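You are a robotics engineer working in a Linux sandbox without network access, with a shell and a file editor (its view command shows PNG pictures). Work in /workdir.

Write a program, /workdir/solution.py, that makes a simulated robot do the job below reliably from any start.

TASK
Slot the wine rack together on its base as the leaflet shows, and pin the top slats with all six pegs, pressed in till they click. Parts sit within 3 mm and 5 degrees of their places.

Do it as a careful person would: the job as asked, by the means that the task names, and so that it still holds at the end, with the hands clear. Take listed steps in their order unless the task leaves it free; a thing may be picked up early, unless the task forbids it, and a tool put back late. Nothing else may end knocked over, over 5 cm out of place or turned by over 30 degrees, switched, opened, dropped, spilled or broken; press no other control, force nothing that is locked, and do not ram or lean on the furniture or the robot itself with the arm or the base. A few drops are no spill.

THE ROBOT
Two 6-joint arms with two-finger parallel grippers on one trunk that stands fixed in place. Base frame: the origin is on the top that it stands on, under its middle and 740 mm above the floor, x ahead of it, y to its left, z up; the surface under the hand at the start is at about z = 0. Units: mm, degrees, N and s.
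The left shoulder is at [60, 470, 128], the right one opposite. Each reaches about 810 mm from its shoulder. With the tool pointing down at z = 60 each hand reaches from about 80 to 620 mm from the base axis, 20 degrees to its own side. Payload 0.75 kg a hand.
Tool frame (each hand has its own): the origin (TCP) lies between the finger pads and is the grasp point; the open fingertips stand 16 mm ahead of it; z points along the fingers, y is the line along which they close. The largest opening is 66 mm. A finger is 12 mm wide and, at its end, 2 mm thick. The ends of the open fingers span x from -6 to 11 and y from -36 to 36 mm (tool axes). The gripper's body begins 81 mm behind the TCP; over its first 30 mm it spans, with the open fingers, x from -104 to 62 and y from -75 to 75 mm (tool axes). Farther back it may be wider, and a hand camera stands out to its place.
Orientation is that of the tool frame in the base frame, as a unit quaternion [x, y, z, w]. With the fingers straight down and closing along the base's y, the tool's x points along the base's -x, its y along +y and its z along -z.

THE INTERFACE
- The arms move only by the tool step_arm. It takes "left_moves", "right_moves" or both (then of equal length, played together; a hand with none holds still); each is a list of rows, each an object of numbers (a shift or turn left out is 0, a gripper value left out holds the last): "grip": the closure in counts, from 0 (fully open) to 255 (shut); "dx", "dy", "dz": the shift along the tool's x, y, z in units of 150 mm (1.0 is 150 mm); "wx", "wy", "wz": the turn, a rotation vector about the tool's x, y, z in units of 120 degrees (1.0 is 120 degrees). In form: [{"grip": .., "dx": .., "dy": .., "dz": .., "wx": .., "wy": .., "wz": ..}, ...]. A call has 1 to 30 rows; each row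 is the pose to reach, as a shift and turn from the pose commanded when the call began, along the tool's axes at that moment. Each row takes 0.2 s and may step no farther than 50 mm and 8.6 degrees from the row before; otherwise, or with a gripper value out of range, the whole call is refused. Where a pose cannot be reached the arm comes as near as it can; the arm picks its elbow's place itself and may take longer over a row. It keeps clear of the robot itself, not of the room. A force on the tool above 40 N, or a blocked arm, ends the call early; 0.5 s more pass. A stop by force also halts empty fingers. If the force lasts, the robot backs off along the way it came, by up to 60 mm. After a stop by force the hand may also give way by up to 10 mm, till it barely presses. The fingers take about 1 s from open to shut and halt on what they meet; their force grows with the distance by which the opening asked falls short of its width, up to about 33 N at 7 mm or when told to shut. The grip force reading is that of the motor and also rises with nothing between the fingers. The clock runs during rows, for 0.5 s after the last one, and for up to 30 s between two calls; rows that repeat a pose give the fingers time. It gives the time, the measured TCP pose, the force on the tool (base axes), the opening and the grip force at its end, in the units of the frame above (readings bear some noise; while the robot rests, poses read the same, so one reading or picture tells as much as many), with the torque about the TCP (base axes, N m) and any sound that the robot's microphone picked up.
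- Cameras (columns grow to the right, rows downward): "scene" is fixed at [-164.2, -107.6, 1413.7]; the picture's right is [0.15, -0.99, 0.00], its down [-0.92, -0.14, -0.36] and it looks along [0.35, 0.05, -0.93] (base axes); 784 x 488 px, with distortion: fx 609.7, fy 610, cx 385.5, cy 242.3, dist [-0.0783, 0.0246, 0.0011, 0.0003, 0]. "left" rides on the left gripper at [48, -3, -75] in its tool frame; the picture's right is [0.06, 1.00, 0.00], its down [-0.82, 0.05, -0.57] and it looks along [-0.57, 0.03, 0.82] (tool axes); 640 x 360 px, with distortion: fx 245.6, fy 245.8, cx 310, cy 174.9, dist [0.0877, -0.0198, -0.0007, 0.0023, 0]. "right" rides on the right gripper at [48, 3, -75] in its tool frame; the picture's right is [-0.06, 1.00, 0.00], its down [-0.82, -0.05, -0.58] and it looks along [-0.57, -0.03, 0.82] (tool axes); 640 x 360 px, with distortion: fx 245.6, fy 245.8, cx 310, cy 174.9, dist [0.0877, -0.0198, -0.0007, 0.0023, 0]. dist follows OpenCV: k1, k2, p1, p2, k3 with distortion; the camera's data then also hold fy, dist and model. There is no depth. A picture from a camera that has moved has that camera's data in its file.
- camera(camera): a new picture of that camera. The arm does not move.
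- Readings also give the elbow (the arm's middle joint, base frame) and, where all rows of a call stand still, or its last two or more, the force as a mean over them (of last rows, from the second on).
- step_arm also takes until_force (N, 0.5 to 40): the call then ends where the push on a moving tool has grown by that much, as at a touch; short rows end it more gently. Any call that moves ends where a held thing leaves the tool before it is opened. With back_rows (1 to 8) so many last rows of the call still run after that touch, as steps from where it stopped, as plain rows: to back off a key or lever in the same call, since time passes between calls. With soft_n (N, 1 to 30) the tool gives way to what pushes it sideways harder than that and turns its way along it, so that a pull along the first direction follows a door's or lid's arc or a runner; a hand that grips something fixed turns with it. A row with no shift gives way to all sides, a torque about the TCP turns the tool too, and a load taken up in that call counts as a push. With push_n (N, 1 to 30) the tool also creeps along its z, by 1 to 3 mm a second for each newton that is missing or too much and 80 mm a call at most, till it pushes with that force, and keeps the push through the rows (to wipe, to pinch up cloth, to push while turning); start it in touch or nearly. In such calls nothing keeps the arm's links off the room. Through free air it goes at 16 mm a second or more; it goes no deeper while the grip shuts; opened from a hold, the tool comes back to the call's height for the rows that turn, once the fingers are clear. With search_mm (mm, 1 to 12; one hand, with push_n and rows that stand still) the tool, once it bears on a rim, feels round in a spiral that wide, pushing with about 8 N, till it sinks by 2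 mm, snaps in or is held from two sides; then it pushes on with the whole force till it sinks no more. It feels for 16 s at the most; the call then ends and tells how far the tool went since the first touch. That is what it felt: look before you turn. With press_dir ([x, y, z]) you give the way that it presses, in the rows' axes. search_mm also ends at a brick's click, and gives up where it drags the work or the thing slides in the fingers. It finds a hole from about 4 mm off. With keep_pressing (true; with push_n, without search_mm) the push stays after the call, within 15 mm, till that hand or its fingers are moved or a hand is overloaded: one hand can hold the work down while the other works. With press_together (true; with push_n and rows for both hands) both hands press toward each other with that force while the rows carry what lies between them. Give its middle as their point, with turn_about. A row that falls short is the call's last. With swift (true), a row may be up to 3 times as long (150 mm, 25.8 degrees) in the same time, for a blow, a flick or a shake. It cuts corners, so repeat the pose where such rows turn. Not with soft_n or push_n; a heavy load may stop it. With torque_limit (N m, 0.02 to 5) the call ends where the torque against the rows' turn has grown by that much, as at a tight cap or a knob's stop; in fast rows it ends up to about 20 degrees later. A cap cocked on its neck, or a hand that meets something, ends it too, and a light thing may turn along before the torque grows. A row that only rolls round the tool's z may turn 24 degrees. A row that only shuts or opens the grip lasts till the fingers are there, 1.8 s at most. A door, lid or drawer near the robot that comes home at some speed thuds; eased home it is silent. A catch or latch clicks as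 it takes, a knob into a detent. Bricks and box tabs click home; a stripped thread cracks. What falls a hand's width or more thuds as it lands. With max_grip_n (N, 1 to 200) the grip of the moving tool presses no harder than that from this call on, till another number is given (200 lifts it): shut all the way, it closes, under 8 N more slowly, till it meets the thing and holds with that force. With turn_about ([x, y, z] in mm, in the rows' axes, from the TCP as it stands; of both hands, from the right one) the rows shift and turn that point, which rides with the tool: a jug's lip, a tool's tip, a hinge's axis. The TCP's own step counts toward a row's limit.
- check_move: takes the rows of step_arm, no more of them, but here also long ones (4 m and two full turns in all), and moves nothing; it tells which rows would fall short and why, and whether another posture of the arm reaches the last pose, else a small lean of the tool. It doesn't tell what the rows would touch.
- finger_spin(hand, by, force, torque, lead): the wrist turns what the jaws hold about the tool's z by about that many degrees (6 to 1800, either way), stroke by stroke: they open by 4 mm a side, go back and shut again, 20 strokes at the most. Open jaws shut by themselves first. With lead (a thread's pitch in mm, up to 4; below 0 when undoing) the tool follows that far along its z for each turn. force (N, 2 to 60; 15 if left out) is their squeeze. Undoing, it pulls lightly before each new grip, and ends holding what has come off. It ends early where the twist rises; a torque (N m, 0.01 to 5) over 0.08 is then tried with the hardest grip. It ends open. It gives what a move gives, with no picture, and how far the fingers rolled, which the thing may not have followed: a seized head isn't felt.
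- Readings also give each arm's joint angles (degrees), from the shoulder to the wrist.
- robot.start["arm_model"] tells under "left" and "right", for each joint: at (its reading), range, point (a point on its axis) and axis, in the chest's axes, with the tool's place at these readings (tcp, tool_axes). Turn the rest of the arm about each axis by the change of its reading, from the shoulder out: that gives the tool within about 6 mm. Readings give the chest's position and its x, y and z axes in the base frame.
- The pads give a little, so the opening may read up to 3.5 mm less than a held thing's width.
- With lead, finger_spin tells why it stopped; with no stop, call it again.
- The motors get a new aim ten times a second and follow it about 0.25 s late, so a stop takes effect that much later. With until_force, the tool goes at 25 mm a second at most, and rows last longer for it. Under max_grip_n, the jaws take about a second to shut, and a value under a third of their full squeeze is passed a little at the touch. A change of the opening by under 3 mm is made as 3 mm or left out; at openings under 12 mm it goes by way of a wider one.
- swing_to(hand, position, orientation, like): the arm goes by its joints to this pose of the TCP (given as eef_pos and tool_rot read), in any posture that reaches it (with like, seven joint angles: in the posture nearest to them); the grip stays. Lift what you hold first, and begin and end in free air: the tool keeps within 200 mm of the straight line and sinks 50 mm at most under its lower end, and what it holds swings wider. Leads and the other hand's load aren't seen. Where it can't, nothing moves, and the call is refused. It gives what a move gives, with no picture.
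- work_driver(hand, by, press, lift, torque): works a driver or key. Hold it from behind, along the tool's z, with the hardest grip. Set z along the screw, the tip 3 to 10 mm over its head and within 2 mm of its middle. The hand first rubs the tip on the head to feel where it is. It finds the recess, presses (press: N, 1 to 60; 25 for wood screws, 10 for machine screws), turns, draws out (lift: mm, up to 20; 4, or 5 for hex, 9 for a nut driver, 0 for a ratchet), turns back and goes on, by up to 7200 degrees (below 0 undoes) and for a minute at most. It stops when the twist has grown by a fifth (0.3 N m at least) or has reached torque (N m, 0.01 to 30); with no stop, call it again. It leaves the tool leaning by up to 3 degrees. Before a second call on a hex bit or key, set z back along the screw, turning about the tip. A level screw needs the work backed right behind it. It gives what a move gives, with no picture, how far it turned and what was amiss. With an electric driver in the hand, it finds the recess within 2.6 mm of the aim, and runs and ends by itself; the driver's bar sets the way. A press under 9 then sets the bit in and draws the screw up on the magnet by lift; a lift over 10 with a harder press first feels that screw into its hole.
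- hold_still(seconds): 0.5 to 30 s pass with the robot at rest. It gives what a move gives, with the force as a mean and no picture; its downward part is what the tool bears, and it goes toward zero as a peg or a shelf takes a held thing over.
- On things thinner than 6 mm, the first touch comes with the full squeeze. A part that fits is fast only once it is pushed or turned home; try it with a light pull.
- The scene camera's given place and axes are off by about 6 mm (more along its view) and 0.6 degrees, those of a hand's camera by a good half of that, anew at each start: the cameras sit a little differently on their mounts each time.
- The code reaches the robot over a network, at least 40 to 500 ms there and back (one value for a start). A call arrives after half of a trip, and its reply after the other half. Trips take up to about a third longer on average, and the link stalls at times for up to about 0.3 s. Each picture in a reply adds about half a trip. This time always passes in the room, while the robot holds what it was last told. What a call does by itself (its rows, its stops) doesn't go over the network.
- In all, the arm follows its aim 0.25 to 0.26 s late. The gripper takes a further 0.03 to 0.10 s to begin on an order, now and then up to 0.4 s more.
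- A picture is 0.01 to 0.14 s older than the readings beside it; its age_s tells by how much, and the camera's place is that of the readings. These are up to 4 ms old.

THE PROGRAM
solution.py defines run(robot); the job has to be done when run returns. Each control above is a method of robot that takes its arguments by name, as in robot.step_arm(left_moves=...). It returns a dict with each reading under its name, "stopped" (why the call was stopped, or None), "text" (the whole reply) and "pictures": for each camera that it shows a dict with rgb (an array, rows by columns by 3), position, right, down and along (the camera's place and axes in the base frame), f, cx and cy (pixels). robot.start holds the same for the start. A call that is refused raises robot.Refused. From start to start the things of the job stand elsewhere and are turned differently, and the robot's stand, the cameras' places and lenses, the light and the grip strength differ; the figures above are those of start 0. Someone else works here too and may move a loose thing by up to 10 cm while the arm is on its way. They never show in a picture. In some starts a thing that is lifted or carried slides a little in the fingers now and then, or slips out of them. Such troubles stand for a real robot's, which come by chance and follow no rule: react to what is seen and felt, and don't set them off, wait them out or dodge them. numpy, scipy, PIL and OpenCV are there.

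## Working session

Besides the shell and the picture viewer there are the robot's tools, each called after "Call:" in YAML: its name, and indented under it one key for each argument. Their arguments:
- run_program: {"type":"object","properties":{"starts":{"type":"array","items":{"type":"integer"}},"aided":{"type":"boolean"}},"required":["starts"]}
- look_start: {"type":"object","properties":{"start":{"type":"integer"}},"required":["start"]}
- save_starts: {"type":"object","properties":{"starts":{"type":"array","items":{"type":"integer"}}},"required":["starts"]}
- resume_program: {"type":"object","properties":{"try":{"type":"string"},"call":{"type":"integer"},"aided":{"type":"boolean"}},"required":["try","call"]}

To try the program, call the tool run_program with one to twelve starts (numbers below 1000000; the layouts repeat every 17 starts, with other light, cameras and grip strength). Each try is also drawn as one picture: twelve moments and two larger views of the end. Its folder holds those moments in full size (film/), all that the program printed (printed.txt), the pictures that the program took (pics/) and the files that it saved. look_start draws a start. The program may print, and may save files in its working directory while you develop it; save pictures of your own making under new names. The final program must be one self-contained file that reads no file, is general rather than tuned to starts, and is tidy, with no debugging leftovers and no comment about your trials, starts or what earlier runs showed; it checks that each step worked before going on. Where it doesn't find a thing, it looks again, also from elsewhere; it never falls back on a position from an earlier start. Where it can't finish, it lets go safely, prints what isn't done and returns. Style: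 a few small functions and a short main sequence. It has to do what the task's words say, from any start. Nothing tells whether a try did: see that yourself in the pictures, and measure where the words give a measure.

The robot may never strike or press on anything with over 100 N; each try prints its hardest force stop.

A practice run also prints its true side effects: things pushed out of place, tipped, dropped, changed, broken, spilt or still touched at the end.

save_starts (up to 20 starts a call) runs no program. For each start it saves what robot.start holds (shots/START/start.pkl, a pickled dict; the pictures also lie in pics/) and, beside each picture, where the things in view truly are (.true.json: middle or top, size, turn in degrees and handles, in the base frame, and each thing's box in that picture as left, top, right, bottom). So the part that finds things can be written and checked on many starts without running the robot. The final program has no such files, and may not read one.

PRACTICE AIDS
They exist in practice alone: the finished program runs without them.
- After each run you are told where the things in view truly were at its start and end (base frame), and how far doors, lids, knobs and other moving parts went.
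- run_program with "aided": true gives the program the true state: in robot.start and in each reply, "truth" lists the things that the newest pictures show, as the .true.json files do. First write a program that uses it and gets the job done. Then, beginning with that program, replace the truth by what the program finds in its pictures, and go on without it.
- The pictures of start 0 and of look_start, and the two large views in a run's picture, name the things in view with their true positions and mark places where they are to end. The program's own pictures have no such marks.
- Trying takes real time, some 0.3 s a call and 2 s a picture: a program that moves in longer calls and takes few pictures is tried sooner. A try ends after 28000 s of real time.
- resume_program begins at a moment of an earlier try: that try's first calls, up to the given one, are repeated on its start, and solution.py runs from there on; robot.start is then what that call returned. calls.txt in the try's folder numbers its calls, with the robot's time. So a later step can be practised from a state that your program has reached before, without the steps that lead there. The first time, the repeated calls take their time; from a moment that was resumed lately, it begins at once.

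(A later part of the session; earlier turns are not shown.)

```bash
cd /workdir; wc -l src/*; ls runs/040_start151 runs/040_start151/film; ls dev | tr '\n' ' '; cat src/i_*.py
```

```text
    95 src/a_math.py
   157 src/b_shapes.py
   161 src/c_arm.py
   290 src/d_vision.py
   476 src/e_find.py
   259 src/f_plan.py
   271 src/g_rack.py
   191 src/h_robot.py
   421 src/i_job.py
  2321 total
runs/040_start151:
calls.txt
film
film.png
pics
printed.txt
solution.py

runs/040_start151/film:
00_0s.png
01_38s.png
02_130s.png
03_210s.png
04_299s.png
05_518s.png
06_630s.png
07_795s.png
08_907s.png
09_1046s.png
10_1324s.png
11_1358s.png
__pycache__ a1.py a2.py a3.py a4.py a5.py a6.py a7.py a8.py all.sh armdata.pkl ba.pkl ba.py bare.py blob.py cal cams.pkl cfg.json colours.npy crop.py cross.py d1.py d2.py d3.py d4.py d5.py d6.py data.py e1.py exp_self.py exp_survey.py f0.py f1.py f2.py fh.py footer.py found0.pkl found1.pkl found10.pkl found11.pkl found12.pkl found13.pkl found14.pkl found15.pkl found16.pkl found2.pkl found3.pkl found4.pkl found5.pkl found6.pkl found7.pkl found8.pkl found9.pkl g1.py g2.py geo.py hooks.py kin.py lg.sh lost.py mont.py ovc.py p1.py p2.py p3.py p4.py pegl.py pf.py pl.py plot.py pm.py presses.py rack.py rp.py rt.py s1.py s2.py s3.py seats.py sheet.py slides.py snap.py sub.py t1.py t2.py t3.py t4.py t40.py t41.py t42.py t5.py t50.py t51.py t52.py t53.py t54.py t55.py t56.py t57.py t58.py t59.py t6.py t60.py t61.py t7.py t70.py t71.py t72.py t73.py t74.py t75.py t76.py t77.py t78.py t79.py t8.py t80.py t81.py t82.py t9.py truth.py viz.py w1.py # ---------------------------------------------------------------- the steps of the job

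# Places to look from, for the left arm: x, y, z, heading, lean and spin. The right arm mirrors them.
SURVEY = [(300, 260, 310, -40, 5, 0), (300, 210, 310, -50, 5, 0), (360, 290, 300, -90, 20, 0),
          (440, 230, 290, -10, 25, 0), (340, 340, 310, 0, 3, 0), (190, 250, 310, 0, -3, 0),
          (230, 220, 290, -140, 10, 0), (310, 420, 310, -90, 0, 0), (330, 450, 300, 70, 5, 0),
          (400, 300, 280, -25, 15, 172)]


def survey_posture(arm, place):
    return unchain(inverse(arm.shoulder) @ pointing(*np.multiply(place, [1, arm.side, 1, arm.side, 1, arm.side])))


def tour(rig, places):
    """Takes pictures from all these places."""
    overview = rig.scene.overview
    sights = rig.pictures(overview, *rig.arms)
    for arm in rig.arms:
        rig.swing(arm, survey_posture(arm, places[0]))
    for k, place in enumerate(places[1:]):
        rig.glide({arm: survey_posture(arm, place) for arm in rig.arms})
        sights += rig.pictures(*rig.arms, *[overview] * (k in (4, 7)))
    rig.glide({arm: arm.parked() for arm in rig.arms})
    return sights


def survey(rig):
    """Looks over the table from many sides, learns the arms' true geometry and finds the parts."""
    scene = rig.scene
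    for attempt in range(3):
        sights = tour(rig, SURVEY + attempt * np.array([8, 12, 0, 6, 0, 0]))
        scene.learn_colours(sights)
        if scene.calibrate_arms(sights):
            scene.find(sights)
            scene.recalibrate_overview(sights)
            if scene.base.T is not None:
                return
        scene.forget_parts()
    raise Trouble('the base was not found')


def find_missing(rig):
    """Looks for the missing parts from ever more sides, first about where they were lost.
    A large part that turns up is looked at once more."""
    scene, sights, fresh = rig.scene, [], []
    unknown = [(box_hull((0, -700, 0), (800, 700, 80)), np.eye(4))]
    elsewhere = [(x, y, 20) for x, y in ((350, 250), (350, -250), (520, -50), (170, 0), (250, 480), (300, -480),
                                         (80, 220), (80, -220), (650, -300))]
    elsewhere.insert(0, max((part.middle() for part in scene.rack()), key=lambda place: place[2]))
    for k in range(18):
        aims = [part.middle() for part in fresh] or [
            part.last_seen.middle() * [1, 1, k % 3 / 2] for part in scene.missing() if part.last_seen and k < 5]
        if not aims and not elsewhere:
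            break
        place = aims[k % len(aims)] if aims else elsewhere.pop(0)
        for arm in rig.arms:
            rig.park(arm)
        overview = rig.pictures(scene.overview)
        for arm in rig.arms:
            rig.watch(arm, np.maximum(RANDOM.normal(place, (25, 25, 0)), (0, -900, 20)), 280, keep_out=unknown)
        sights = sights[-8:] + rig.pictures(*rig.arms)
        scene.follow(sights[-2:])
        missing = scene.missing()
        scene.find(overview + sights)
        fresh = [part for part in missing if part.T is not None and part.kind is not PEG]
        if not fresh and not scene.missing():
            return
    scene.phantoms = []


def gripping(arm):
    """Tells whether the fingers are as far apart as their load makes them."""
    return arm.width > 3 if arm.load.kind is PEG else -5 < arm.width - arm.thickness < 2


def check_hold(arm):
    if not gripping(arm):
        raise Trouble('the %s is not in the hand' % arm.load.kind.name)


def look_before_taking(rig, arm, part):
    scene = rig.scene
    before = {other: other.middle() for other in scene.known() if other is part or other.kind is not PEG}
    scene.slide([part], 1.0)
    rig.look(arm, scene.overview)
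    if part.T is None and part.kind is PEG:
        scene.phantoms.append((PEG, part.last_seen.middle()))
    if any(other.T is None or norm(other.middle() - place) > 8 for other, place in before.items()):
        raise Trouble('something has been moved')
    claim_slots(scene)
    if part.slot is not None:
        raise Trouble('the %s is in a place already' % part.kind.name)


def fetch(rig, plan):
    """Takes the part and lifts it."""
    arm, part = plan.arm, plan.part
    rig.park(rig.scene.other(arm))
    rig.open_to(arm, plan.opening)
    rig.travel(arm, arm.solve(backed_off(part.T @ plan.tool)))
    look_before_taking(rig, arm, part)
    tool = over_table(part.T @ plan.tool)
    rig.settle(arm, backed_off(tool), 2.0)
    rig.straight(arm, shift(0, 0, 0.5) @ tool, free=False)
    rig.settle(arm, tool, 1.2, free=False)
    rig.open_to(arm, 0)
    arm.load, arm.grip, arm.thickness = part, inverse(arm.pose()) @ part.T, plan.thickness
    arm.grip[1, 3] -= apply(arm.grip, plan.tool[:3, 3])[1]
    check_hold(arm)
    try:
        rig.straight(arm, lifted(arm.pose()))
    except Stopped:
        part.lose()
        let_go(rig, arm)
        raise
    check_hold(arm)


def look_at_load(rig, arm, *owners, doubt=1.0):
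    """Measures how the part sits in the fingers."""
    check_hold(arm)
    turning = 4.0 if arm.load.kind is PEG else 1.0
    spread = np.r_[1.5, 0.6, 1.5, turning * np.array([0.5, 1.5, 0.5])]
    rig.scene.belief.loosen([arm.load], doubt * spread, arm.pose())
    rig.look(arm, *owners, doubtful=[arm.load] * (doubt > 0.5))


def let_go(rig, arm):
    """Takes the strain out of the arm, so that it does not spring aside, then opens and backs off."""
    with contextlib.suppress(Trouble):
        rig.straight(arm, arm.pose(), free=False)
    arm.load = None
    rig.open_to(arm, min(arm.width + 9, OPEN))
    rig.straight(arm, backed_off(arm.pose()))


def bring(rig, arm, tool):
    """Carries the load to above this tool pose, and has the other arm watch it there."""
    part = arm.load
    height, distance = (30, 150) if part.kind is PEG else (HOVER, 240)
    rig.travel(arm, arm.solve(shift(0, 0, height) @ tool))
    check_hold(arm)
    rig.watch(rig.scene.other(arm), part.middle() - [0, 0, 0.7 * height], distance, part,
              arm.solids(arm.solve(tool)) + arm.solids(arm.solve(backed_off(tool))))


def put_down(rig, arm, spot):
    """Sets the held part on the table."""
    part, tool = arm.load, over_table(spot @ inverse(arm.grip))
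    if part.kind is PEG:
        rig.travel(arm, arm.solve(lifted(tool)))
    else:
        bring(rig, arm, tool)
        look_at_load(rig, arm, rig.scene.other(arm))
    check_hold(arm)
    tool = over_table(shift(0, 0, -0.7 * (part.kind is not PEG)) @ spot @ inverse(arm.grip))
    rig.settle(arm, shift(0, 0, 7) @ tool, 1.5)
    rig.straight(arm, tool, 0.06, free=False)
    let_go(rig, arm)
    rig.scene.set_down(part, spot, 4.0 if part.kind is PEG else 2.0)
    rig.look(arm, doubtful=[part])


def feed(rig, arm, slot):
    """Pushes the held peg on into the board. Where it misses the hole, it draws its slat along and tries there."""
    scene, peg = rig.scene, arm.load
    tool = shift(0, 0, 10 - misfit(scene, peg, slot)[2]) @ arm.pose()
    for along in (0, 2, -2, 3.5, -3.5):
        there = shift(*along * scene.base.T[:3, 0]) @ tool
        if along:
            rig.straight(arm, shift(0, 0, 2) @ arm.pose(), free=False)
            rig.straight(arm, shift(0, 0, 6) @ there, free=False)
        rig.bear_down(arm, there, 12)
        scene.jiggle(3)
        look_at_load(rig, arm, scene.other(arm))
        if misfit(scene, peg, slot)[2] < PEG_PROUD:
            return
    raise Trouble('the peg does not find the hole in the board')


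def seat(rig, plan):
    """Lowers the held part into its slot while both cameras watch, and lets go once it is in."""
    scene, arm, part = rig.scene, plan.arm, plan.part
    other, in_slot = scene.other(arm), inverse(scene.base.T @ plan.slot) @ plan.goal
    entry = 18.0 if part.kind is PEG else 12.0

    def tool(height):
        return shift(0, 0, height) @ fitted_slot(scene, part.kind, plan.slot) @ in_slot @ inverse(arm.grip)

    def is_in(doubt=1.0):
        scene.jiggle(3 * doubt)
        look_at_load(rig, arm, other, doubt=doubt)
        if any(racked.slot is plan.slot for racked in scene.rack()):
            raise Trouble('the place is taken')
        return sits_in(scene, part, plan.slot)

    def lower():
        if Room(scene.solids()).gaps(hand(np.array([tool(0), tool(entry)]), arm.width)).min() < -1:
            raise NoWay('the hand has no room at the rack')
        rig.settle(arm, tool(entry + 4), 1.5)
        if is_in(0.3):
            return True
        rig.settle(arm, tool(entry))
        rig.straight(arm, tool(-1.5), 0.06, free=False)
        if is_in():
            return True
        rig.wiggle(arm, tool(max(misfit(scene, part, plan.slot)[2] - PEG_PROUD * (part.kind is PEG) - 6, -1.5)))
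        rig.straight(arm, tool(-1.5), 0.06, free=False)
        return is_in()

    bring(rig, arm, tool(0))
    for _ in range(3):
        if is_in() or lower():
            break
        rig.straight(arm, shift(0, 0, 20) @ arm.pose())
    else:
        raise Trouble('the %s does not go in' % part.kind.name)
    if part.kind is PEG:
        feed(rig, arm, plan.slot)
    part.slot = plan.slot
    let_go(rig, arm)
    scene.belief.loosen([part], np.array([1, 1, 1.5, 1, 1, 0.5]), part.T)
    rig.look(arm, other)
    if not sits_in(scene, part, plan.slot):
        part.slot = None
        raise Trouble('the %s has not stayed in its place' % part.kind.name)
    part.home = part.kind is not PEG


def carry_out(rig, plan):
    try:
        fetch(rig, plan)
        if plan.slot is None:
            put_down(rig, plan.arm, plan.goal)
        else:
            seat(rig, plan)
    except Trouble:
        plan.part.failed_holds.append((plan.arm, plan.tool))
        raise


def press(rig, peg):
    """Pushes a peg that stands in its hole down with the shut fingertips till it clicks."""
    scene = rig.scene
    arm, way = plan_touch(scene, apply(scene.base.T @ peg.slot, PEG_TOP + [[0, 0, 26], [0, 0, 12], [0, 0, 0]]), peg)
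    other, clicks = scene.other(arm), rig.clicks

    def tool(height):
        return shift(*apply(fitted_slot(scene, PEG, peg.slot), PEG_TOP + [0, 0, height])) @ way

    def height():
        return np.clip((arm.pose() - tool(0))[2, 3], 0, proud + 3.5)

    rig.make_room(arm, arm.solve(np.array([tool(0), tool(40), backed_off(tool(20))])))
    rig.open_to(arm, 0)
    rig.travel(arm, arm.solve(tool(40)))
    rig.watch(other, peg.middle(), 170, peg, arm.solids(arm.solve(tool(0))))
    rig.look(other)
    if peg.T is None:
        raise Trouble('the peg is gone')
    proud = misfit(scene, peg, peg.slot)[2]
    rig.settle(arm, tool(proud + 5), 1.0)
    for force in (12, 22, 25, 28, 31):
        rig.bear_down(arm, tool(np.clip(height() - 3.5, 0, 10)), force)
        if rig.clicks > clicks:
            rig.bear_down(arm, tool(0), 22)
            break
    left = min(height(), proud)
    rig.straight(arm, tool(40))
    clicked = rig.clicks > clicks
    peg.T = fitted_slot(scene, PEG, peg.slot) @ shift(0, 0, 0 if clicked else left)
    scene.belief.forget(peg, np.diag([0.1, 0.1, 1, 0.1, 0.1, 0] if clicked else [1, 1, 16, 16, 16, 0]))
    peg.home = clicked
    rig.look(other, doubtful=[peg] * (not clicked))
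    peg.home = clicked or peg.T is not None and misfit(scene, peg, peg.slot)[2] < 1.5
    if not peg.home:
        raise Trouble('the peg has not clicked')


def push_free(rig, part):
    """Pushes a part that no hand can get round to where there is more room."""
    scene = rig.scene
    arm, start, end, goal = plan_push(scene, part)
    rig.park(scene.other(arm))
    rig.open_to(arm, 0)
    rig.travel(arm, arm.solve(backed_off(start)))
    look_before_taking(rig, arm, part)
    rig.settle(arm, start, 2.0, free=False)
    rig.straight(arm, end, 0.1, free=False)
    scene.set_down(part, goal, 8.0)
    rig.straight(arm, shift(*4 * unit(start[:3, 3] - end[:3, 3])) @ backed_off(end))
    rig.look(arm, scene.overview, doubtful=[part])


def withdraw(rig, arm):
    """Takes the hand out from among the parts, and up from whatever may stand unseen on the table."""
    with contextlib.suppress(NoWay):
        if Room(TABLE + rig.scene.solids()).gaps(bodies(arm, arm.q[None], arm.width, arm.load))[0] < 8:
            rig.straight(arm, (lifted if arm.load else backed_off)(arm.pose()))
    with contextlib.suppress(NoWay):
        if arm.pose()[2, 3] < 120:
            rig.travel(arm, arm.solve(shift(0, 0, 130 - arm.pose()[2, 3]) @ arm.pose()))
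    rig.swing(arm, arm.command)


def recover(rig):
    """Gets both hands empty, parks them and looks at what has changed."""
    for arm in sorted(rig.arms, key=lambda arm: arm.load is not None):
        if arm.load and not gripping(arm):
            arm.load.lose()
            let_go(rig, arm)
        withdraw(rig, arm)
        if arm.load:
            put_down(rig, arm, plan_aside(rig.scene, arm))
        rig.park(arm)
    for arm in rig.arms:
        rig.park(arm)
        rig.open_to(arm, OPEN)
    rig.look(rig.scene.overview, *rig.arms)


def open_slots(scene):
    """The first kind of part that still has empty slots, and those slots."""
    for kind, slots in STAGES:
        free = [slot for slot in slots if not any(part.slot is slot for part in scene.known(scene.loose()))]
        if free:
            return kind, free
    return None, []


def clear_the_way(rig, seen):
    """Moves one of the parts that the growing rack would hide; tells whether there was one."""
    for part in sorted(rig.scene.loose(), key=lambda part: -part.middle()[2] * rig.scene.in_heap(part)):
        if part not in seen:
            seen.add(part)
            plan = part.slot is None and plan_clearing(rig.scene, part)
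            if plan:
                carry_out(rig, plan)
                return True
    return False


def fill(rig, kind, slots):
    """Does one thing towards filling one of the slots."""
    parts = [part for part in rig.scene.loose() if part.kind is kind]
    standing = [part for part in parts if kind is PEG and part.slot is not None]
    if standing:
        return press(rig, standing[0])
    if not parts:
        find_missing(rig)
        raise Trouble('no %s was to be seen' % kind.name)
    plan = plan_carry(rig.scene, parts, slots)
    if plan:
        return carry_out(rig, plan)
    heap = [part for part in rig.scene.loose() if part in parts or part.fallen() and overlap(part, parts) > -12]
    on_table = [part for part in heap if overlap(part, [rig.scene.base]) < -1 and part.middle()[2] < 70]
    if not on_table:
        raise NoWay('no hand can get at the %s' % kind.name)
    push_free(rig, RANDOM.choice(on_table))


def build(rig):
    """Goes through the leaflet's steps; after any trouble it tidies up and looks again."""
    scene, sought, cleared, troubles, shaken = rig.scene, set(), {}, 0, False
    for _ in range(150):
        try:
            if shaken:
                recover(rig)
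            if not sought.issuperset(scene.missing()):
                find_missing(rig)
            if any(part.slot is not None and part.kind is not PEG for part in scene.loose()):
                inspect(rig)
            shaken, sought = False, set(scene.missing())
            claim_slots(scene)
            kind, slots = open_slots(scene)
            if not slots:
                return
            if kind is PEG or not clear_the_way(rig, cleared.setdefault(slots[0][2, 3], set())):
                fill(rig, kind, slots)
            if len(open_slots(scene)[1]) != len(slots):
                troubles = 0
        except Trouble as trouble:
            print('Trying again, as', trouble)
            troubles, shaken, cleared = troubles + 1, True, {}
            if troubles > 8:
                return


def inspect(rig):
    """Looks the rack over from two sides, and notes which parts are truly in their places."""
    scene = rig.scene
    for arm in rig.arms:
        rig.watch(arm, apply(scene.base.T, np.array([0, 0, 200.0])), 280)
    for part in scene.rack()[1:]:
        scene.belief.loosen([part], np.array([1, 1, 1.5, 0.3, 0.3, 0.3]), part.T)
    rig.look(*rig.arms)
    for plank in [part for part in scene.rack()[1:] if part.kind is not PEG]:
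        plank.home = misfit(scene, plank, plank.slot).max() < 3
    for part in scene.loose():
        part.slot = None


def leave(rig):
    """Sets down whatever is still held and takes the hands away."""
    for _ in range(3):
        with contextlib.suppress(Trouble):
            return recover(rig)


def run(robot):
    rig = Rig(robot)
    try:
        survey(rig)
        build(rig)
        inspect(rig)
    except Exception as trouble:
        print('Giving up, as', trouble)
    if rig.scene.known():
        leave(rig)
    undone = [part.kind.name for part in rig.scene.parts if part.kind in HOLDS and not part.home]
    print('Not in place: ' + ', '.join(undone) if undone else 'The rack is built and pinned.')
```

```bash
cd /workdir; cat src/g_rack.py; cat src/h_robot.py
```

```text
# ---------------------------------------------------------------- the rack

def board_slots(z):
    return shift(np.array([-HALF_SPAN, HALF_SPAN]), 0, z) @ turn('z', 90)


RAIL_ROWS, SLAT_ROWS = np.array([-RAIL_GAP, RAIL_GAP]), np.array([-SLAT_PITCH, 0, SLAT_PITCH])
STAGES = [(kind, list(slots)) for kind, slots in (
    (RAIL, shift(0, RAIL_ROWS, 20)), (NOTCHED, board_slots(60)), (RAIL, shift(0, RAIL_ROWS, 120)),
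    (DRILLED, board_slots(160)), (SLAT, shift(0, SLAT_ROWS, 233)),
    (PEG, shift(*combinations((-HALF_SPAN, HALF_SPAN), SLAT_ROWS), 219)))]
PEG_PROUD, PEG_TOP = 12.0, np.array([0, 0, 38.0])  # a peg that stands less proud has its tip in the board
OVER_RACK = box_hull((-85, -75, 0), (85, 75, 900))


def joints(xs, ys, z):
    return np.stack(combinations(xs, ys, [z]), 1)


# Where each kind of part bears on what lies under it, and where it bears the next ones.
ENDS = (-HALF_SPAN, HALF_SPAN)
FEET = {RAIL: joints(ENDS, 0, 8), NOTCHED: joints(RAIL_ROWS, 0, 8), DRILLED: joints(RAIL_ROWS, 0, 8),
        SLAT: joints(ENDS, 0, 0), PEG: joints(0, 0, 20)}
SEATS = {BASE: joints(ENDS, RAIL_ROWS, 28), RAIL: joints(ENDS, 0, 48), NOTCHED: joints(RAIL_ROWS, 0, 68),
         DRILLED: joints(SLAT_ROWS, 0, 73), SLAT: joints(ENDS, 0, 12)}


def fitted_slot(scene, kind, slot):
    """The pose of a slot, going by where the parts under it truly are. A peg goes midway between its two holes."""
    T = scene.base.T @ slot
    seats = np.vstack([apply(part.T, SEATS[part.kind]) for part in scene.rack() if part.kind in SEATS])
    seats = apply(inverse(T), seats)
    off = np.array([sorted(seats - foot, key=norm)[:1 + (kind is PEG)] for foot in FEET[kind]]).mean(1)
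    off *= norm(off)[:, None] < 5
    skew = (off[-1, 1] - off[0, 1]) / (np.ptp(FEET[kind][:, 0]) + 1e-9)
    return T @ shift(*off.mean(0)) @ turn('z', np.degrees(skew))


def misfit(scene, part, slot):
    """How far the part's feet are from their seats, along the slot's axes."""
    feet = apply(inverse(fitted_slot(scene, part.kind, slot)) @ part.T, FEET[part.kind])
    return np.abs(feet[np.argsort(feet[:, 0])] - FEET[part.kind]).max(0)


def sits_in(scene, part, slot):
    """Tells whether the part is in the slot. A slat's holes have to line up; a peg only has to stand in its hole."""
    tolerance = {SLAT: (1.9, 2.5, 1.8), PEG: (3.5, 3.5, PEG_PROUD + 8)}.get(part.kind, (3.5, 3.5, 2))
    return part.T is not None and np.all(misfit(scene, part, slot) < tolerance)


def claim_slots(scene):
    """Notes the parts that turn out to sit in a slot."""
    for kind, slots in STAGES:
        for part in [part for part in scene.loose() if part.kind is kind]:
            for slot in slots:
                if sits_in(scene, part, slot) and not any(p.slot is slot for p in scene.known([part])):
                    part.slot, part.home = slot, kind is not PEG


def check_holes(scene, sights):
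    """Looks whether a peg that is lost, or seems to lean beside a hole, in truth stands in that hole."""
    pegs, rows = scene.parts[-6:], [part.slot[1, 3] for part in scene.rack() if part.kind is SLAT]
    for slot in [slot for slot in STAGES[-1][1] if slot[1, 3] in rows]:
        hole = fitted_slot(scene, PEG, slot)

        def away(peg):
            return norm((peg.last_seen if peg.T is None else peg).middle() - apply(hole, PEG_TOP - [0, 0, 10]))

        near = [peg for peg in pegs if peg.T is not None and away(peg) < 28]
        lost = [peg for peg in pegs if peg.T is None and peg.last_seen]
        if not any(peg.home or sits_in(scene, peg, slot) or arm.load is peg for peg in near for arm in scene.arms):
            for peg in sorted(near or lost, key=away)[:1]:
                if scene.try_hole(peg, hole, sights):
                    peg.slot = slot


def turned_about(kind, T):
    """The poses in which a part of this kind is let go in the slot T."""
    if kind is PEG:
        return T @ shift(0, 0, PEG_PROUD) @ turn('z', np.arange(0, 360, 15.0))
    return T @ turn('z', np.array([0, 180.0]))


class Carry:
    """A plan to take a part with one hold and to let it go at a pose."""

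    def __init__(self, cost, arm, part, hold, goal, slot=None):
        self.cost, self.arm, self.part, self.goal, self.slot = cost, arm, part, goal, slot
        holds = HOLDS[part.kind]
        self.tool, self.thickness, self.opening = holds.tools[hold], holds.thickness[hold], holds.openings[hold]


def cheapest(plans):
    return min((plan for plan in plans if plan and plan.cost < np.inf), key=lambda plan: plan.cost, default=None)


def rate_picks(scene, part, solids, rough=False):
    """For each arm and hold, what it costs to take the part; holds like those that have failed cost more."""
    holds = HOLDS[part.kind]
    chosen = (~holds.rough | rough) & holds.suit(part.T)
    costs = {arm: rate_holds(arm, part.kind, part.T[None], scene.room(arm, solids), chosen)[0] for arm in scene.arms}
    for arm, tool in part.failed_holds:
        costs[arm] += 2 * (norm(untwist(inverse(tool) @ holds.tools)) < 22)
    return costs


def turn_handily(scene, peg):
    """A peg on its head is the same from all sides; takes it to be turned so that a hand can lay it down."""
    poses, holds = peg.T @ turn('z', np.arange(0, 360, 20.0)), HOLDS[PEG].suit(peg.T) & HOLDS[PEG].suit(PEG.rest)
    costs = [rate_holds(arm, PEG, poses, scene.room(arm, scene.solids([peg])), holds) for arm in scene.arms]
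    scene.set_down(peg, poses[np.argmin(np.min(costs, (0, 2), initial=np.inf))], 2.0)


def rate_slot(scene, kind, slot, solids):
    """For each arm and hold, the cost of the best way to put a part into this slot, and its pose then."""
    poses, out = turned_about(kind, scene.base.T @ slot), {}
    for arm in scene.arms:
        costs = rate_holds(arm, kind, poses, scene.room(arm, solids), ~HOLDS[kind].rough)
        out[arm] = costs.min(0), poses[costs.argmin(0)]
    return out


def plan_carry(scene, parts, slots):
    """The easiest way to get one of the parts into one of the slots, or else to where that is easier."""
    kind, solids, plans = parts[0].kind, scene.solids(), []
    places = [rate_slot(scene, kind, slot, solids) for slot in slots]
    for part in parts:
        for arm, pick in rate_picks(scene, part, scene.solids([part])).items():
            for slot, (place, poses) in zip(slots, (rated[arm] for rated in places)):
                hold = np.argmin(pick + place)
                plans.append(Carry(pick[hold] + place[hold], arm, part, hold, poses[hold], slot))
    best = cheapest(plans)
    if best and best.cost < 9:
        return best
    return cheapest([best] + [plan_relay(scene, part, places, scene.solids([part])) for part in parts])


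def rests(kind):
    """The ways to set a part down, best first. A drilled board that lay flat can only be stood on its end."""
    upright = [kind.rest, kind.rest @ kind.flip][:1 + (kind in REVERSIBLE)]
    return upright + [kind.lying(turn('y', angle)) for angle in (90, -90) if kind is DRILLED]


def free_spots(kind, rest, solids):
    """Poses on the table that have room for a part, and how crowded they are."""
    x, y, heading = RANDOM.uniform((110, -420, 0), (560, 420, 360), (6000, 3)).T
    spots = shift(x, y) @ turn('z', heading) @ rest
    gaps = Room(FIXTURES + solids).gaps([(kind.points[::3], spots, 0)], 40.0)
    return spots[gaps > 12], 20 / gaps[gaps > 12]


def plan_aside(scene, arm):
    """Where the arm can best set down what it holds."""
    for rest in rests(arm.load.kind) + [arm.load.kind.lying(shift(*-arm.load.T[:3, 3]) @ arm.load.T)]:
        if clears_table(rest @ inverse(arm.grip)[None], arm.width + 10):
            spots, crowding = free_spots(arm.load.kind, rest, scene.solids())
            tools = over_table(spots @ inverse(arm.grip))
            costs = crowding + norm(tools[:, :3, 3] - arm.pose()[:3, 3]) / 200
            best = np.argsort(costs + rate(arm, tools, 0))[:400]
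            costs = costs[best] + rate(arm, tools[best], arm.width + 10, scene.room(arm, scene.solids()))
            if costs.min(initial=np.inf) < np.inf:
                return spots[best[np.argmin(costs)]]
    raise NoWay('no room to set the %s down' % arm.load.kind.name)


def plan_relay(scene, part, places, later):
    """A move to a spot on the table from which, amid the later solids, the part can go to one of the places."""
    holds, plans = HOLDS[part.kind], []
    if part.kind is PEG and part.fallen():
        turn_handily(scene, part)
    picks = rate_picks(scene, part, scene.solids([part]), rough=True)
    for rest in rests(part.kind):
        onward = {arm: np.min([rated[arm][0] for rated in places], 0) for arm in scene.arms}
        if part.kind is DRILLED and rest[2, 2] < 0.7:
            if max(part.T[2, 2], abs(part.T[2, 0])) > 0.85:
                break
            onward = dict.fromkeys(scene.arms, np.where(holds.suit(rest) & ~holds.rough, holds.costs, np.inf))
        first = {arm: np.where(holds.suit(rest), cost, np.inf) for arm, cost in picks.items()}
        if min(cost.min() for cost in first.values()) < np.inf:
            plans.append(best_spot(scene, part, rest, first, onward, later))
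    return cheapest(plans)


def best_spot(scene, part, rest, first, onward, later):
    """The move to the spot that best suits one of the first holds and one of the onward ones."""
    kind, others = part.kind, scene.solids([part])
    spots, crowding = free_spots(kind, rest, others + later)

    def leg(costs, poses, solids):
        best = {arm: (cost <= np.sort(cost)[5]) & (cost < np.inf) for arm, cost in costs.items()}
        return np.array([cost + rate_holds(arm, kind, poses, solids and scene.room(arm, solids), best[arm])
                         for arm, cost in costs.items()])

    def total(chosen, now, then):
        rest_of_way = leg(onward, kind.righted(spots[chosen]), then).min((0, 2)) + crowding[chosen]
        return leg(first, spots[chosen], now) + rest_of_way[:, None]

    for batch in np.array_split(np.argsort(total(slice(None), None, None).min((0, 2)))[:720], 6):
        costs = total(batch, others, later)
        if costs.min(initial=np.inf) < np.inf:
            arm, spot, hold = np.unravel_index(np.argmin(costs), costs.shape)
            return Carry(0.7 * costs.min() + 4, scene.arms[arm], part, hold, spots[batch[spot]])


def fingertip_ways():
    """Poses of the shut hand whose lowest point is at the origin."""
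    tools = pointing(0, 0, 0, *combinations(np.arange(0, 360, 15.0), np.arange(0, 71, 10.0), (0, 90, 180, 270)))
    corners = joints((TIP_X - TIP_WIDTH / 2, TIP_X + TIP_WIDTH / 2), (-2, 2), 16) @ np.swapaxes(tools[:, :3, :3], 1, 2)
    lowest = corners[..., 2:] < corners[..., 2:].min(1, keepdims=True) + 0.3
    tools[:, :3, 3] = -(corners * lowest).sum(1) / lowest.sum(1)
    return tools


def plan_touch(scene, points, part):
    """The arm and the way in which its shut fingertips best get to all these points, the first clear of the part."""
    ways = fingertip_ways()
    tools = shift(*points.T[..., None]) @ ways
    costs = np.array([np.maximum(rate(arm, tools[0], 0, scene.room(arm, scene.solids())),
                                 rate(arm, tools[1:], 0, scene.room(arm, scene.solids([part]))).max(0))
                      + 8 * (1 + ways[:, 2, 2]) for arm in scene.arms])
    if costs.min() == np.inf:
        raise NoWay('the %s cannot be touched' % part.kind.name)
    arm, way = np.unravel_index(np.argmin(costs), costs.shape)
    return scene.arms[arm], ways[way]


def pushes(part, count=1500):
    """Random pushes on the sides of a part: the fingertips' paths, and about where the part would then be."""
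    E = part.kind.edges
    points, normals = apply(part.T, np.r_[E[:, :3], E[:, :3]]), np.r_[E[:, 6:9], E[:, 9:12]] @ part.T[:3, :3].T
    bottom = points[:, 2].min()
    k = RANDOM.choice(np.flatnonzero((np.abs(normals[:, 2]) < 0.7) & (points[:, 2] < bottom + 5)), count)
    at, length = np.c_[points[k, :2], np.full(count, bottom + 4)], RANDOM.uniform(20, 90, count)
    way = turn('z', np.degrees(np.arctan2(-normals[k, 1], -normals[k, 0])) + RANDOM.uniform(-20, 20, count))[:, :3, 0]
    lever = at - part.middle()
    angle = np.degrees(length * np.cross(lever, way)[:, 2] / (norm(lever) ** 2 + points[:, :2].var(0).sum()))
    paths = at[:, None] + way[:, None] * np.c_[np.full(count, -10), length / 2, length][..., None]
    goals = shift(*paths[:, 2].T) @ turn('z', angle * RANDOM.uniform(0.5, 1, count)) @ shift(*-at.T) @ part.T
    return paths[np.abs(angle) < 40], goals[np.abs(angle) < 40]


def plan_push(scene, part):
    """A push that leaves the part easier to take: the arm, its first and last pose, and the part's pose then."""
    (paths, goals), kind = pushes(part), part.kind
    solids = scene.solids([other for other in scene.parts if other is part or other.kind is PEG])
    room, poses = Room(FIXTURES + solids), np.r_[part.T[None], goals]
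    gaps, fingers = room.gaps([(kind.points, poses, 0)]), room.gaps([(joints(0, 0, 25), shift(*paths[:, 0].T), 0)])
    free = np.flatnonzero((gaps[1:] > min(gaps[0] - 1, 3)) & (fingers > 20))[:150]
    holds = HOLDS[kind].suit(part.T)
    holds &= RANDOM.uniform(0, holds.sum(), len(holds)) < 150
    costs = [rate_holds(arm, kind, goals[free], scene.room(arm, solids), holds) for arm in scene.arms]
    costs = np.min(costs, (0, 2), initial=20) - room.gaps([(kind.middle[None], goals[free], 0)], 120.0) / 20
    for k in free[np.argsort(costs)]:
        with contextlib.suppress(NoWay):
            arm, way = plan_touch(scene, paths[k], part)
            return arm, shift(*paths[k, 0]) @ way, shift(*paths[k, 2]) @ way, goals[k]
    raise NoWay('the %s cannot be pushed free' % kind.name)


def plan_clearing(scene, part):
    """A move for a part that has fallen over or would be hard to get at once the rack has grown, else None."""
    order = [kind for kind, _ in STAGES]
    staying = [s for p in scene.known() if p.kind not in order[:order.index(part.kind) + 1] for s in p.solids()]
    slots = [T for kind, slots in STAGES if kind is part.kind for T in slots]
    height = slots[-1][2, 3] + part.kind.high[2]
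    later = staying + [(box_hull((-135, -95, 0), (135, 95, height)), scene.base.T)]
    now, then = (np.min(list(rate_picks(scene, part, solids, True).values())) for solids in (staying, later))
    if then > now + 1 or scene.in_heap(part):
        return plan_relay(scene, part, [rate_slot(scene, part.kind, T, staying) for T in slots], later)


# ---------------------------------------------------------------- moving and looking

ROW_KEYS = ('dx', 'dy', 'dz', 'wx', 'wy', 'wz')


def efforts(postures):
    """For each step of a path, the share of the longest row that it takes."""
    T = chain(postures)[5]
    steps = untwist(inverse(T[:-1]) @ T[1:])
    return np.maximum(norm(steps[:, :3]) / 49, norm(steps[:, 3:]) / 8.4)


def resample(values, marks, wanted):
    return np.array([np.interp(wanted, marks, column) for column in values.T]).T


def spread_rows(paths, pace):
    """Equally many postures along each path, closer together at both ends."""
    paths = [np.vstack([between(a, b, 4.0) for a, b in zip(path, path[1:])]) for path in paths]
    marks = [np.r_[0, np.cumsum(efforts(path) + 1e-6)] for path in paths]
    counts = np.arange(1, int(max(mark[-1] for mark in marks) / pace) + 4)
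    progress = np.cumsum(np.minimum(np.minimum(counts, counts[::-1]), 3))
    return [resample(path, mark, mark[-1] * progress / progress[-1]) for path, mark in zip(paths, marks)]


class Rig:
    """The robot, driven by the true geometry that the scene holds."""

    def __init__(self, robot):
        self.robot, self.scene, self.last_sight, self.clicks = robot, Scene(robot.start), {}, 0
        self.arms = self.scene.arms

    def ask(self, control, **arguments):
        try:
            reply = getattr(self.robot, control)(**arguments)
        except self.robot.Refused as refusal:
            raise Trouble(str(refusal))
        self.clicks += 'snap' in reply['text']
        return reply

    def call(self, control, **arguments):
        reply = self.ask(control, **arguments)
        for arm in self.arms:
            arm.read(reply)
            if arm.load and arm.load.T is not None:
                arm.load.T = arm.pose() @ arm.grip
        return reply

    def swing(self, arm, command):
        """Goes to a posture by its joints; this also makes sure of what the arm is commanded to."""
        T = arm.as_read(command)
        self.call('swing_to', hand=arm.name, position=T[:3, 3].tolist(),
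                  orientation=Rotation.from_matrix(T[:3, :3]).as_quat().tolist(), like=list(arm.angles))
        arm.command = command

    def play(self, commands):
        """Sends joint commands as rows; gives the last reply."""
        paths = {arm: np.vstack([arm.command, rows]) for arm, rows in commands.items()}
        pieces = np.ceil(np.max([efforts(path) for path in paths.values()], 0) + 1e-6).astype(int)
        wanted = np.concatenate([k + np.arange(1, n + 1) / n for k, n in enumerate(pieces)])
        for chunk in np.array_split(wanted, 1 + len(wanted) // 21):
            moves = {}
            for arm, path in paths.items():
                rows = resample(path, np.arange(len(path)), chunk)
                steps = untwist(inverse(arm.as_read(arm.command)) @ arm.as_read(rows)) / np.repeat([150, 120], 3)
                moves[arm.name + '_moves'] = [dict(zip(ROW_KEYS, step)) for step in steps.tolist()]
                arm.command = rows[-1]
            reply = self.call('step_arm', **moves)
            if reply['stopped'] or 'out of reach' in reply['text']:
                for arm in paths:
                    arm.command = arm.q if reply['stopped'] else arm.q + lag(arm.q, 0)
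                raise Stopped('the arm was ' + reply['stopped']) if reply['stopped'] else Trouble('it is out of reach')
        return reply

    def glide(self, paths, pace=0.7, free=True):
        """Takes arms along paths of postures. What is left over in free air is made up for from then on."""
        rows = spread_rows([np.vstack([arm.q, path]) for arm, path in paths.items()], pace)
        reply = self.play({arm: arm.commands_for(postures) for arm, postures in zip(paths, rows)})
        for arm, postures in zip(paths, rows):
            arm.bias = np.clip(0.85 * arm.bias + 0.4 * free * np.abs(arm.ways) * (arm.q - postures[-1]), -0.4, 0.4)
        return reply

    def travel(self, arm, posture):
        """Goes to a posture. A peg is carried round the rack if it can be, as it would be lost in there."""
        scene = self.scene
        room = scene.room(arm, scene.solids(), scene.other(arm).q)
        if arm.load and arm.load.kind is PEG:
            with contextlib.suppress(NoWay):
                return self.glide({arm: route(arm, posture, room, Room([(OVER_RACK, scene.base.T)]))[1:]})
        return self.glide({arm: route(arm, posture, room)[1:]})

    def park(self, arm):
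        if np.abs(arm.q - arm.parked()).max() > 3:
            self.travel(arm, arm.parked())

    def make_room(self, arm, postures):
        """Parks the other arm if it is in the way of these postures."""
        other = self.scene.other(arm)
        if Room(other.solids(other.q)).gaps(bodies(arm, postures, OPEN)).min() < 25:
            self.park(other)

    def straight(self, arm, T, pace=0.2, free=True):
        """Takes the tool straight to T, or most of the way where T is just out of reach."""
        here = arm.pose()
        path = arm.solve(here @ twist(np.linspace(0, 1, 11)[1:, None] * untwist(inverse(here) @ T)))
        reached = np.argmax(np.r_[np.isnan(path).any(1), True])
        if reached < 5:
            raise NoWay('out of reach of the %s arm' % arm.name)
        return self.glide({arm: path[:reached]}, pace, free)

    def settle(self, arm, T, within=0.7, free=True):
        """Brings the tool to T as exactly as the joints allow; height and turn matter less."""
        for _ in range(5):
            here = arm.pose()
            error = np.r_[here[:3, 3] - T[:3, 3], untwist(inverse(T) @ here)[3:]]
            if norm(error * [1, 1, 0.4, 0.6, 0.6, 0.6]) < within:
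                break
            self.straight(arm, T, free=free)

    def wiggle(self, arm, T):
        """Circles about T, so that what bears on a chamfer slides in."""
        k = np.arange(18)
        radius = np.minimum(3, 1.5 * np.minimum(k + 1, k[::-1]))
        path = arm.solve(shift(radius * np.cos(k * np.pi / 4), radius * np.sin(k * np.pi / 4)) @ T)
        if not np.isnan(path).any():
            self.play({arm: arm.commands_for(path)})

    def bear_down(self, arm, T, force):
        """Makes the fingertips, at T, push down with this force."""
        above, q = arm.solve(shift(0, 0, np.array([10, 0])) @ T)
        ways = np.round(0.55 * np.clip((q - above) / NEGLIGIBLE, -1, 1))
        strain = joint_torques(q, HAND + 16, [0, 0, -force]) / STIFFNESS
        return self.play({arm: np.linspace(arm.command, q + lag(q, ways) - arm.bias + strain, 6)[1:]})

    def open_to(self, arm, width):
        if abs(width - arm.width) > 1.5 or not width:
            counts = round(float(np.clip((OPEN - width) / 0.26, 0, 255))) if width else 255
            self.call('step_arm', **{arm.name + '_moves': [{'grip': counts}]})

    def pictures(self, *owners):
        sights = []
        for owner in owners:
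            picture = self.ask('camera', camera=owner.name)['pictures'][owner.name]
            sights.append(Sight(owner, picture, self.arms))
            self.last_sight[owner] = sights[-1]
            if self.scene.table_colour:
                sights[-1].classify(self.scene.table_colour[owner])
        return sights

    def look(self, *owners, doubtful=()):
        """Brings the scene up to date with new pictures."""
        sights = self.pictures(*owners)
        traces, mistaken = self.scene.follow(sights, doubtful), self.scene.check_boards(sights)
        for arm in self.arms:
            if arm.load and arm.load.T is not None:
                arm.grip = inverse(arm.pose()) @ arm.load.T
        if mistaken:
            raise Trouble('a board has been taken for another')
        return traces

    def watch(self, arm, point, distance, part=None, keep_out=()):
        """Brings this arm's camera to where it has a good view of the point, or of the part there."""
        scene, other = self.scene, self.scene.other(arm)
        heading, lean, far, spin = combinations(np.arange(0, 360, 15.0), (25, 40, 52, 64, 76), (1, 1.25, 1.6), (0, 180))
        eyes = pointing(*point, heading, lean, spin) @ shift(0, 0, -distance * far) @ turn('y', 18)
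        q = arm.solve(eyes @ shift(*-arm.mount[:3, 3]))
        able = np.flatnonzero(np.minimum(q - LOWEST, HIGHEST - q).min(1) > 4)
        room = scene.room(arm, scene.solids() + list(keep_out), other.q)
        able = able[(room.gaps(bodies(arm, q[able], OPEN), 30.0) >= 30) & allowed(q[able], OPEN)]
        crossing = norm(np.cross(unit(eyes[:, :3, 3] - point), unit(other.camera(other.q)[0][:3, 3] - point)))
        worth = (0.4 + crossing) / far * np.sin(np.radians(lean)) ** 0.3 - norm((q - arm.q) * LEVERS) / 5000
        if not part:
            worth += np.cos(np.radians(lean)) + RANDOM.uniform(0, 0.3, len(q))
            worth -= hidden(point, eyes[:, :3, 3], scene.solids())
        able = able[np.argsort(-worth[able])][:24]
        if part:
            worth[able] *= [self.view_of(part, arm, q[k]) * far[k] + 1 for k in able]
        self.open_to(arm, OPEN)
        for k in able[np.argsort(-worth[able])][:4]:
            try:
                return self.glide({arm: route(arm, q[k], room)[1:]})
            except NoWay:
                continue

    def view_of(self, part, arm, q):
        """How much of the part's edges the arm's camera would see from this posture."""
        sight = copy.copy(self.last_sight[arm])
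        sight.q, sight.postures = q, [(a, q, OPEN) if a is arm else (a, a.q, a.width) for a in self.arms]
        return agreement(self.scene.traces([sight], [part]))[1]
```

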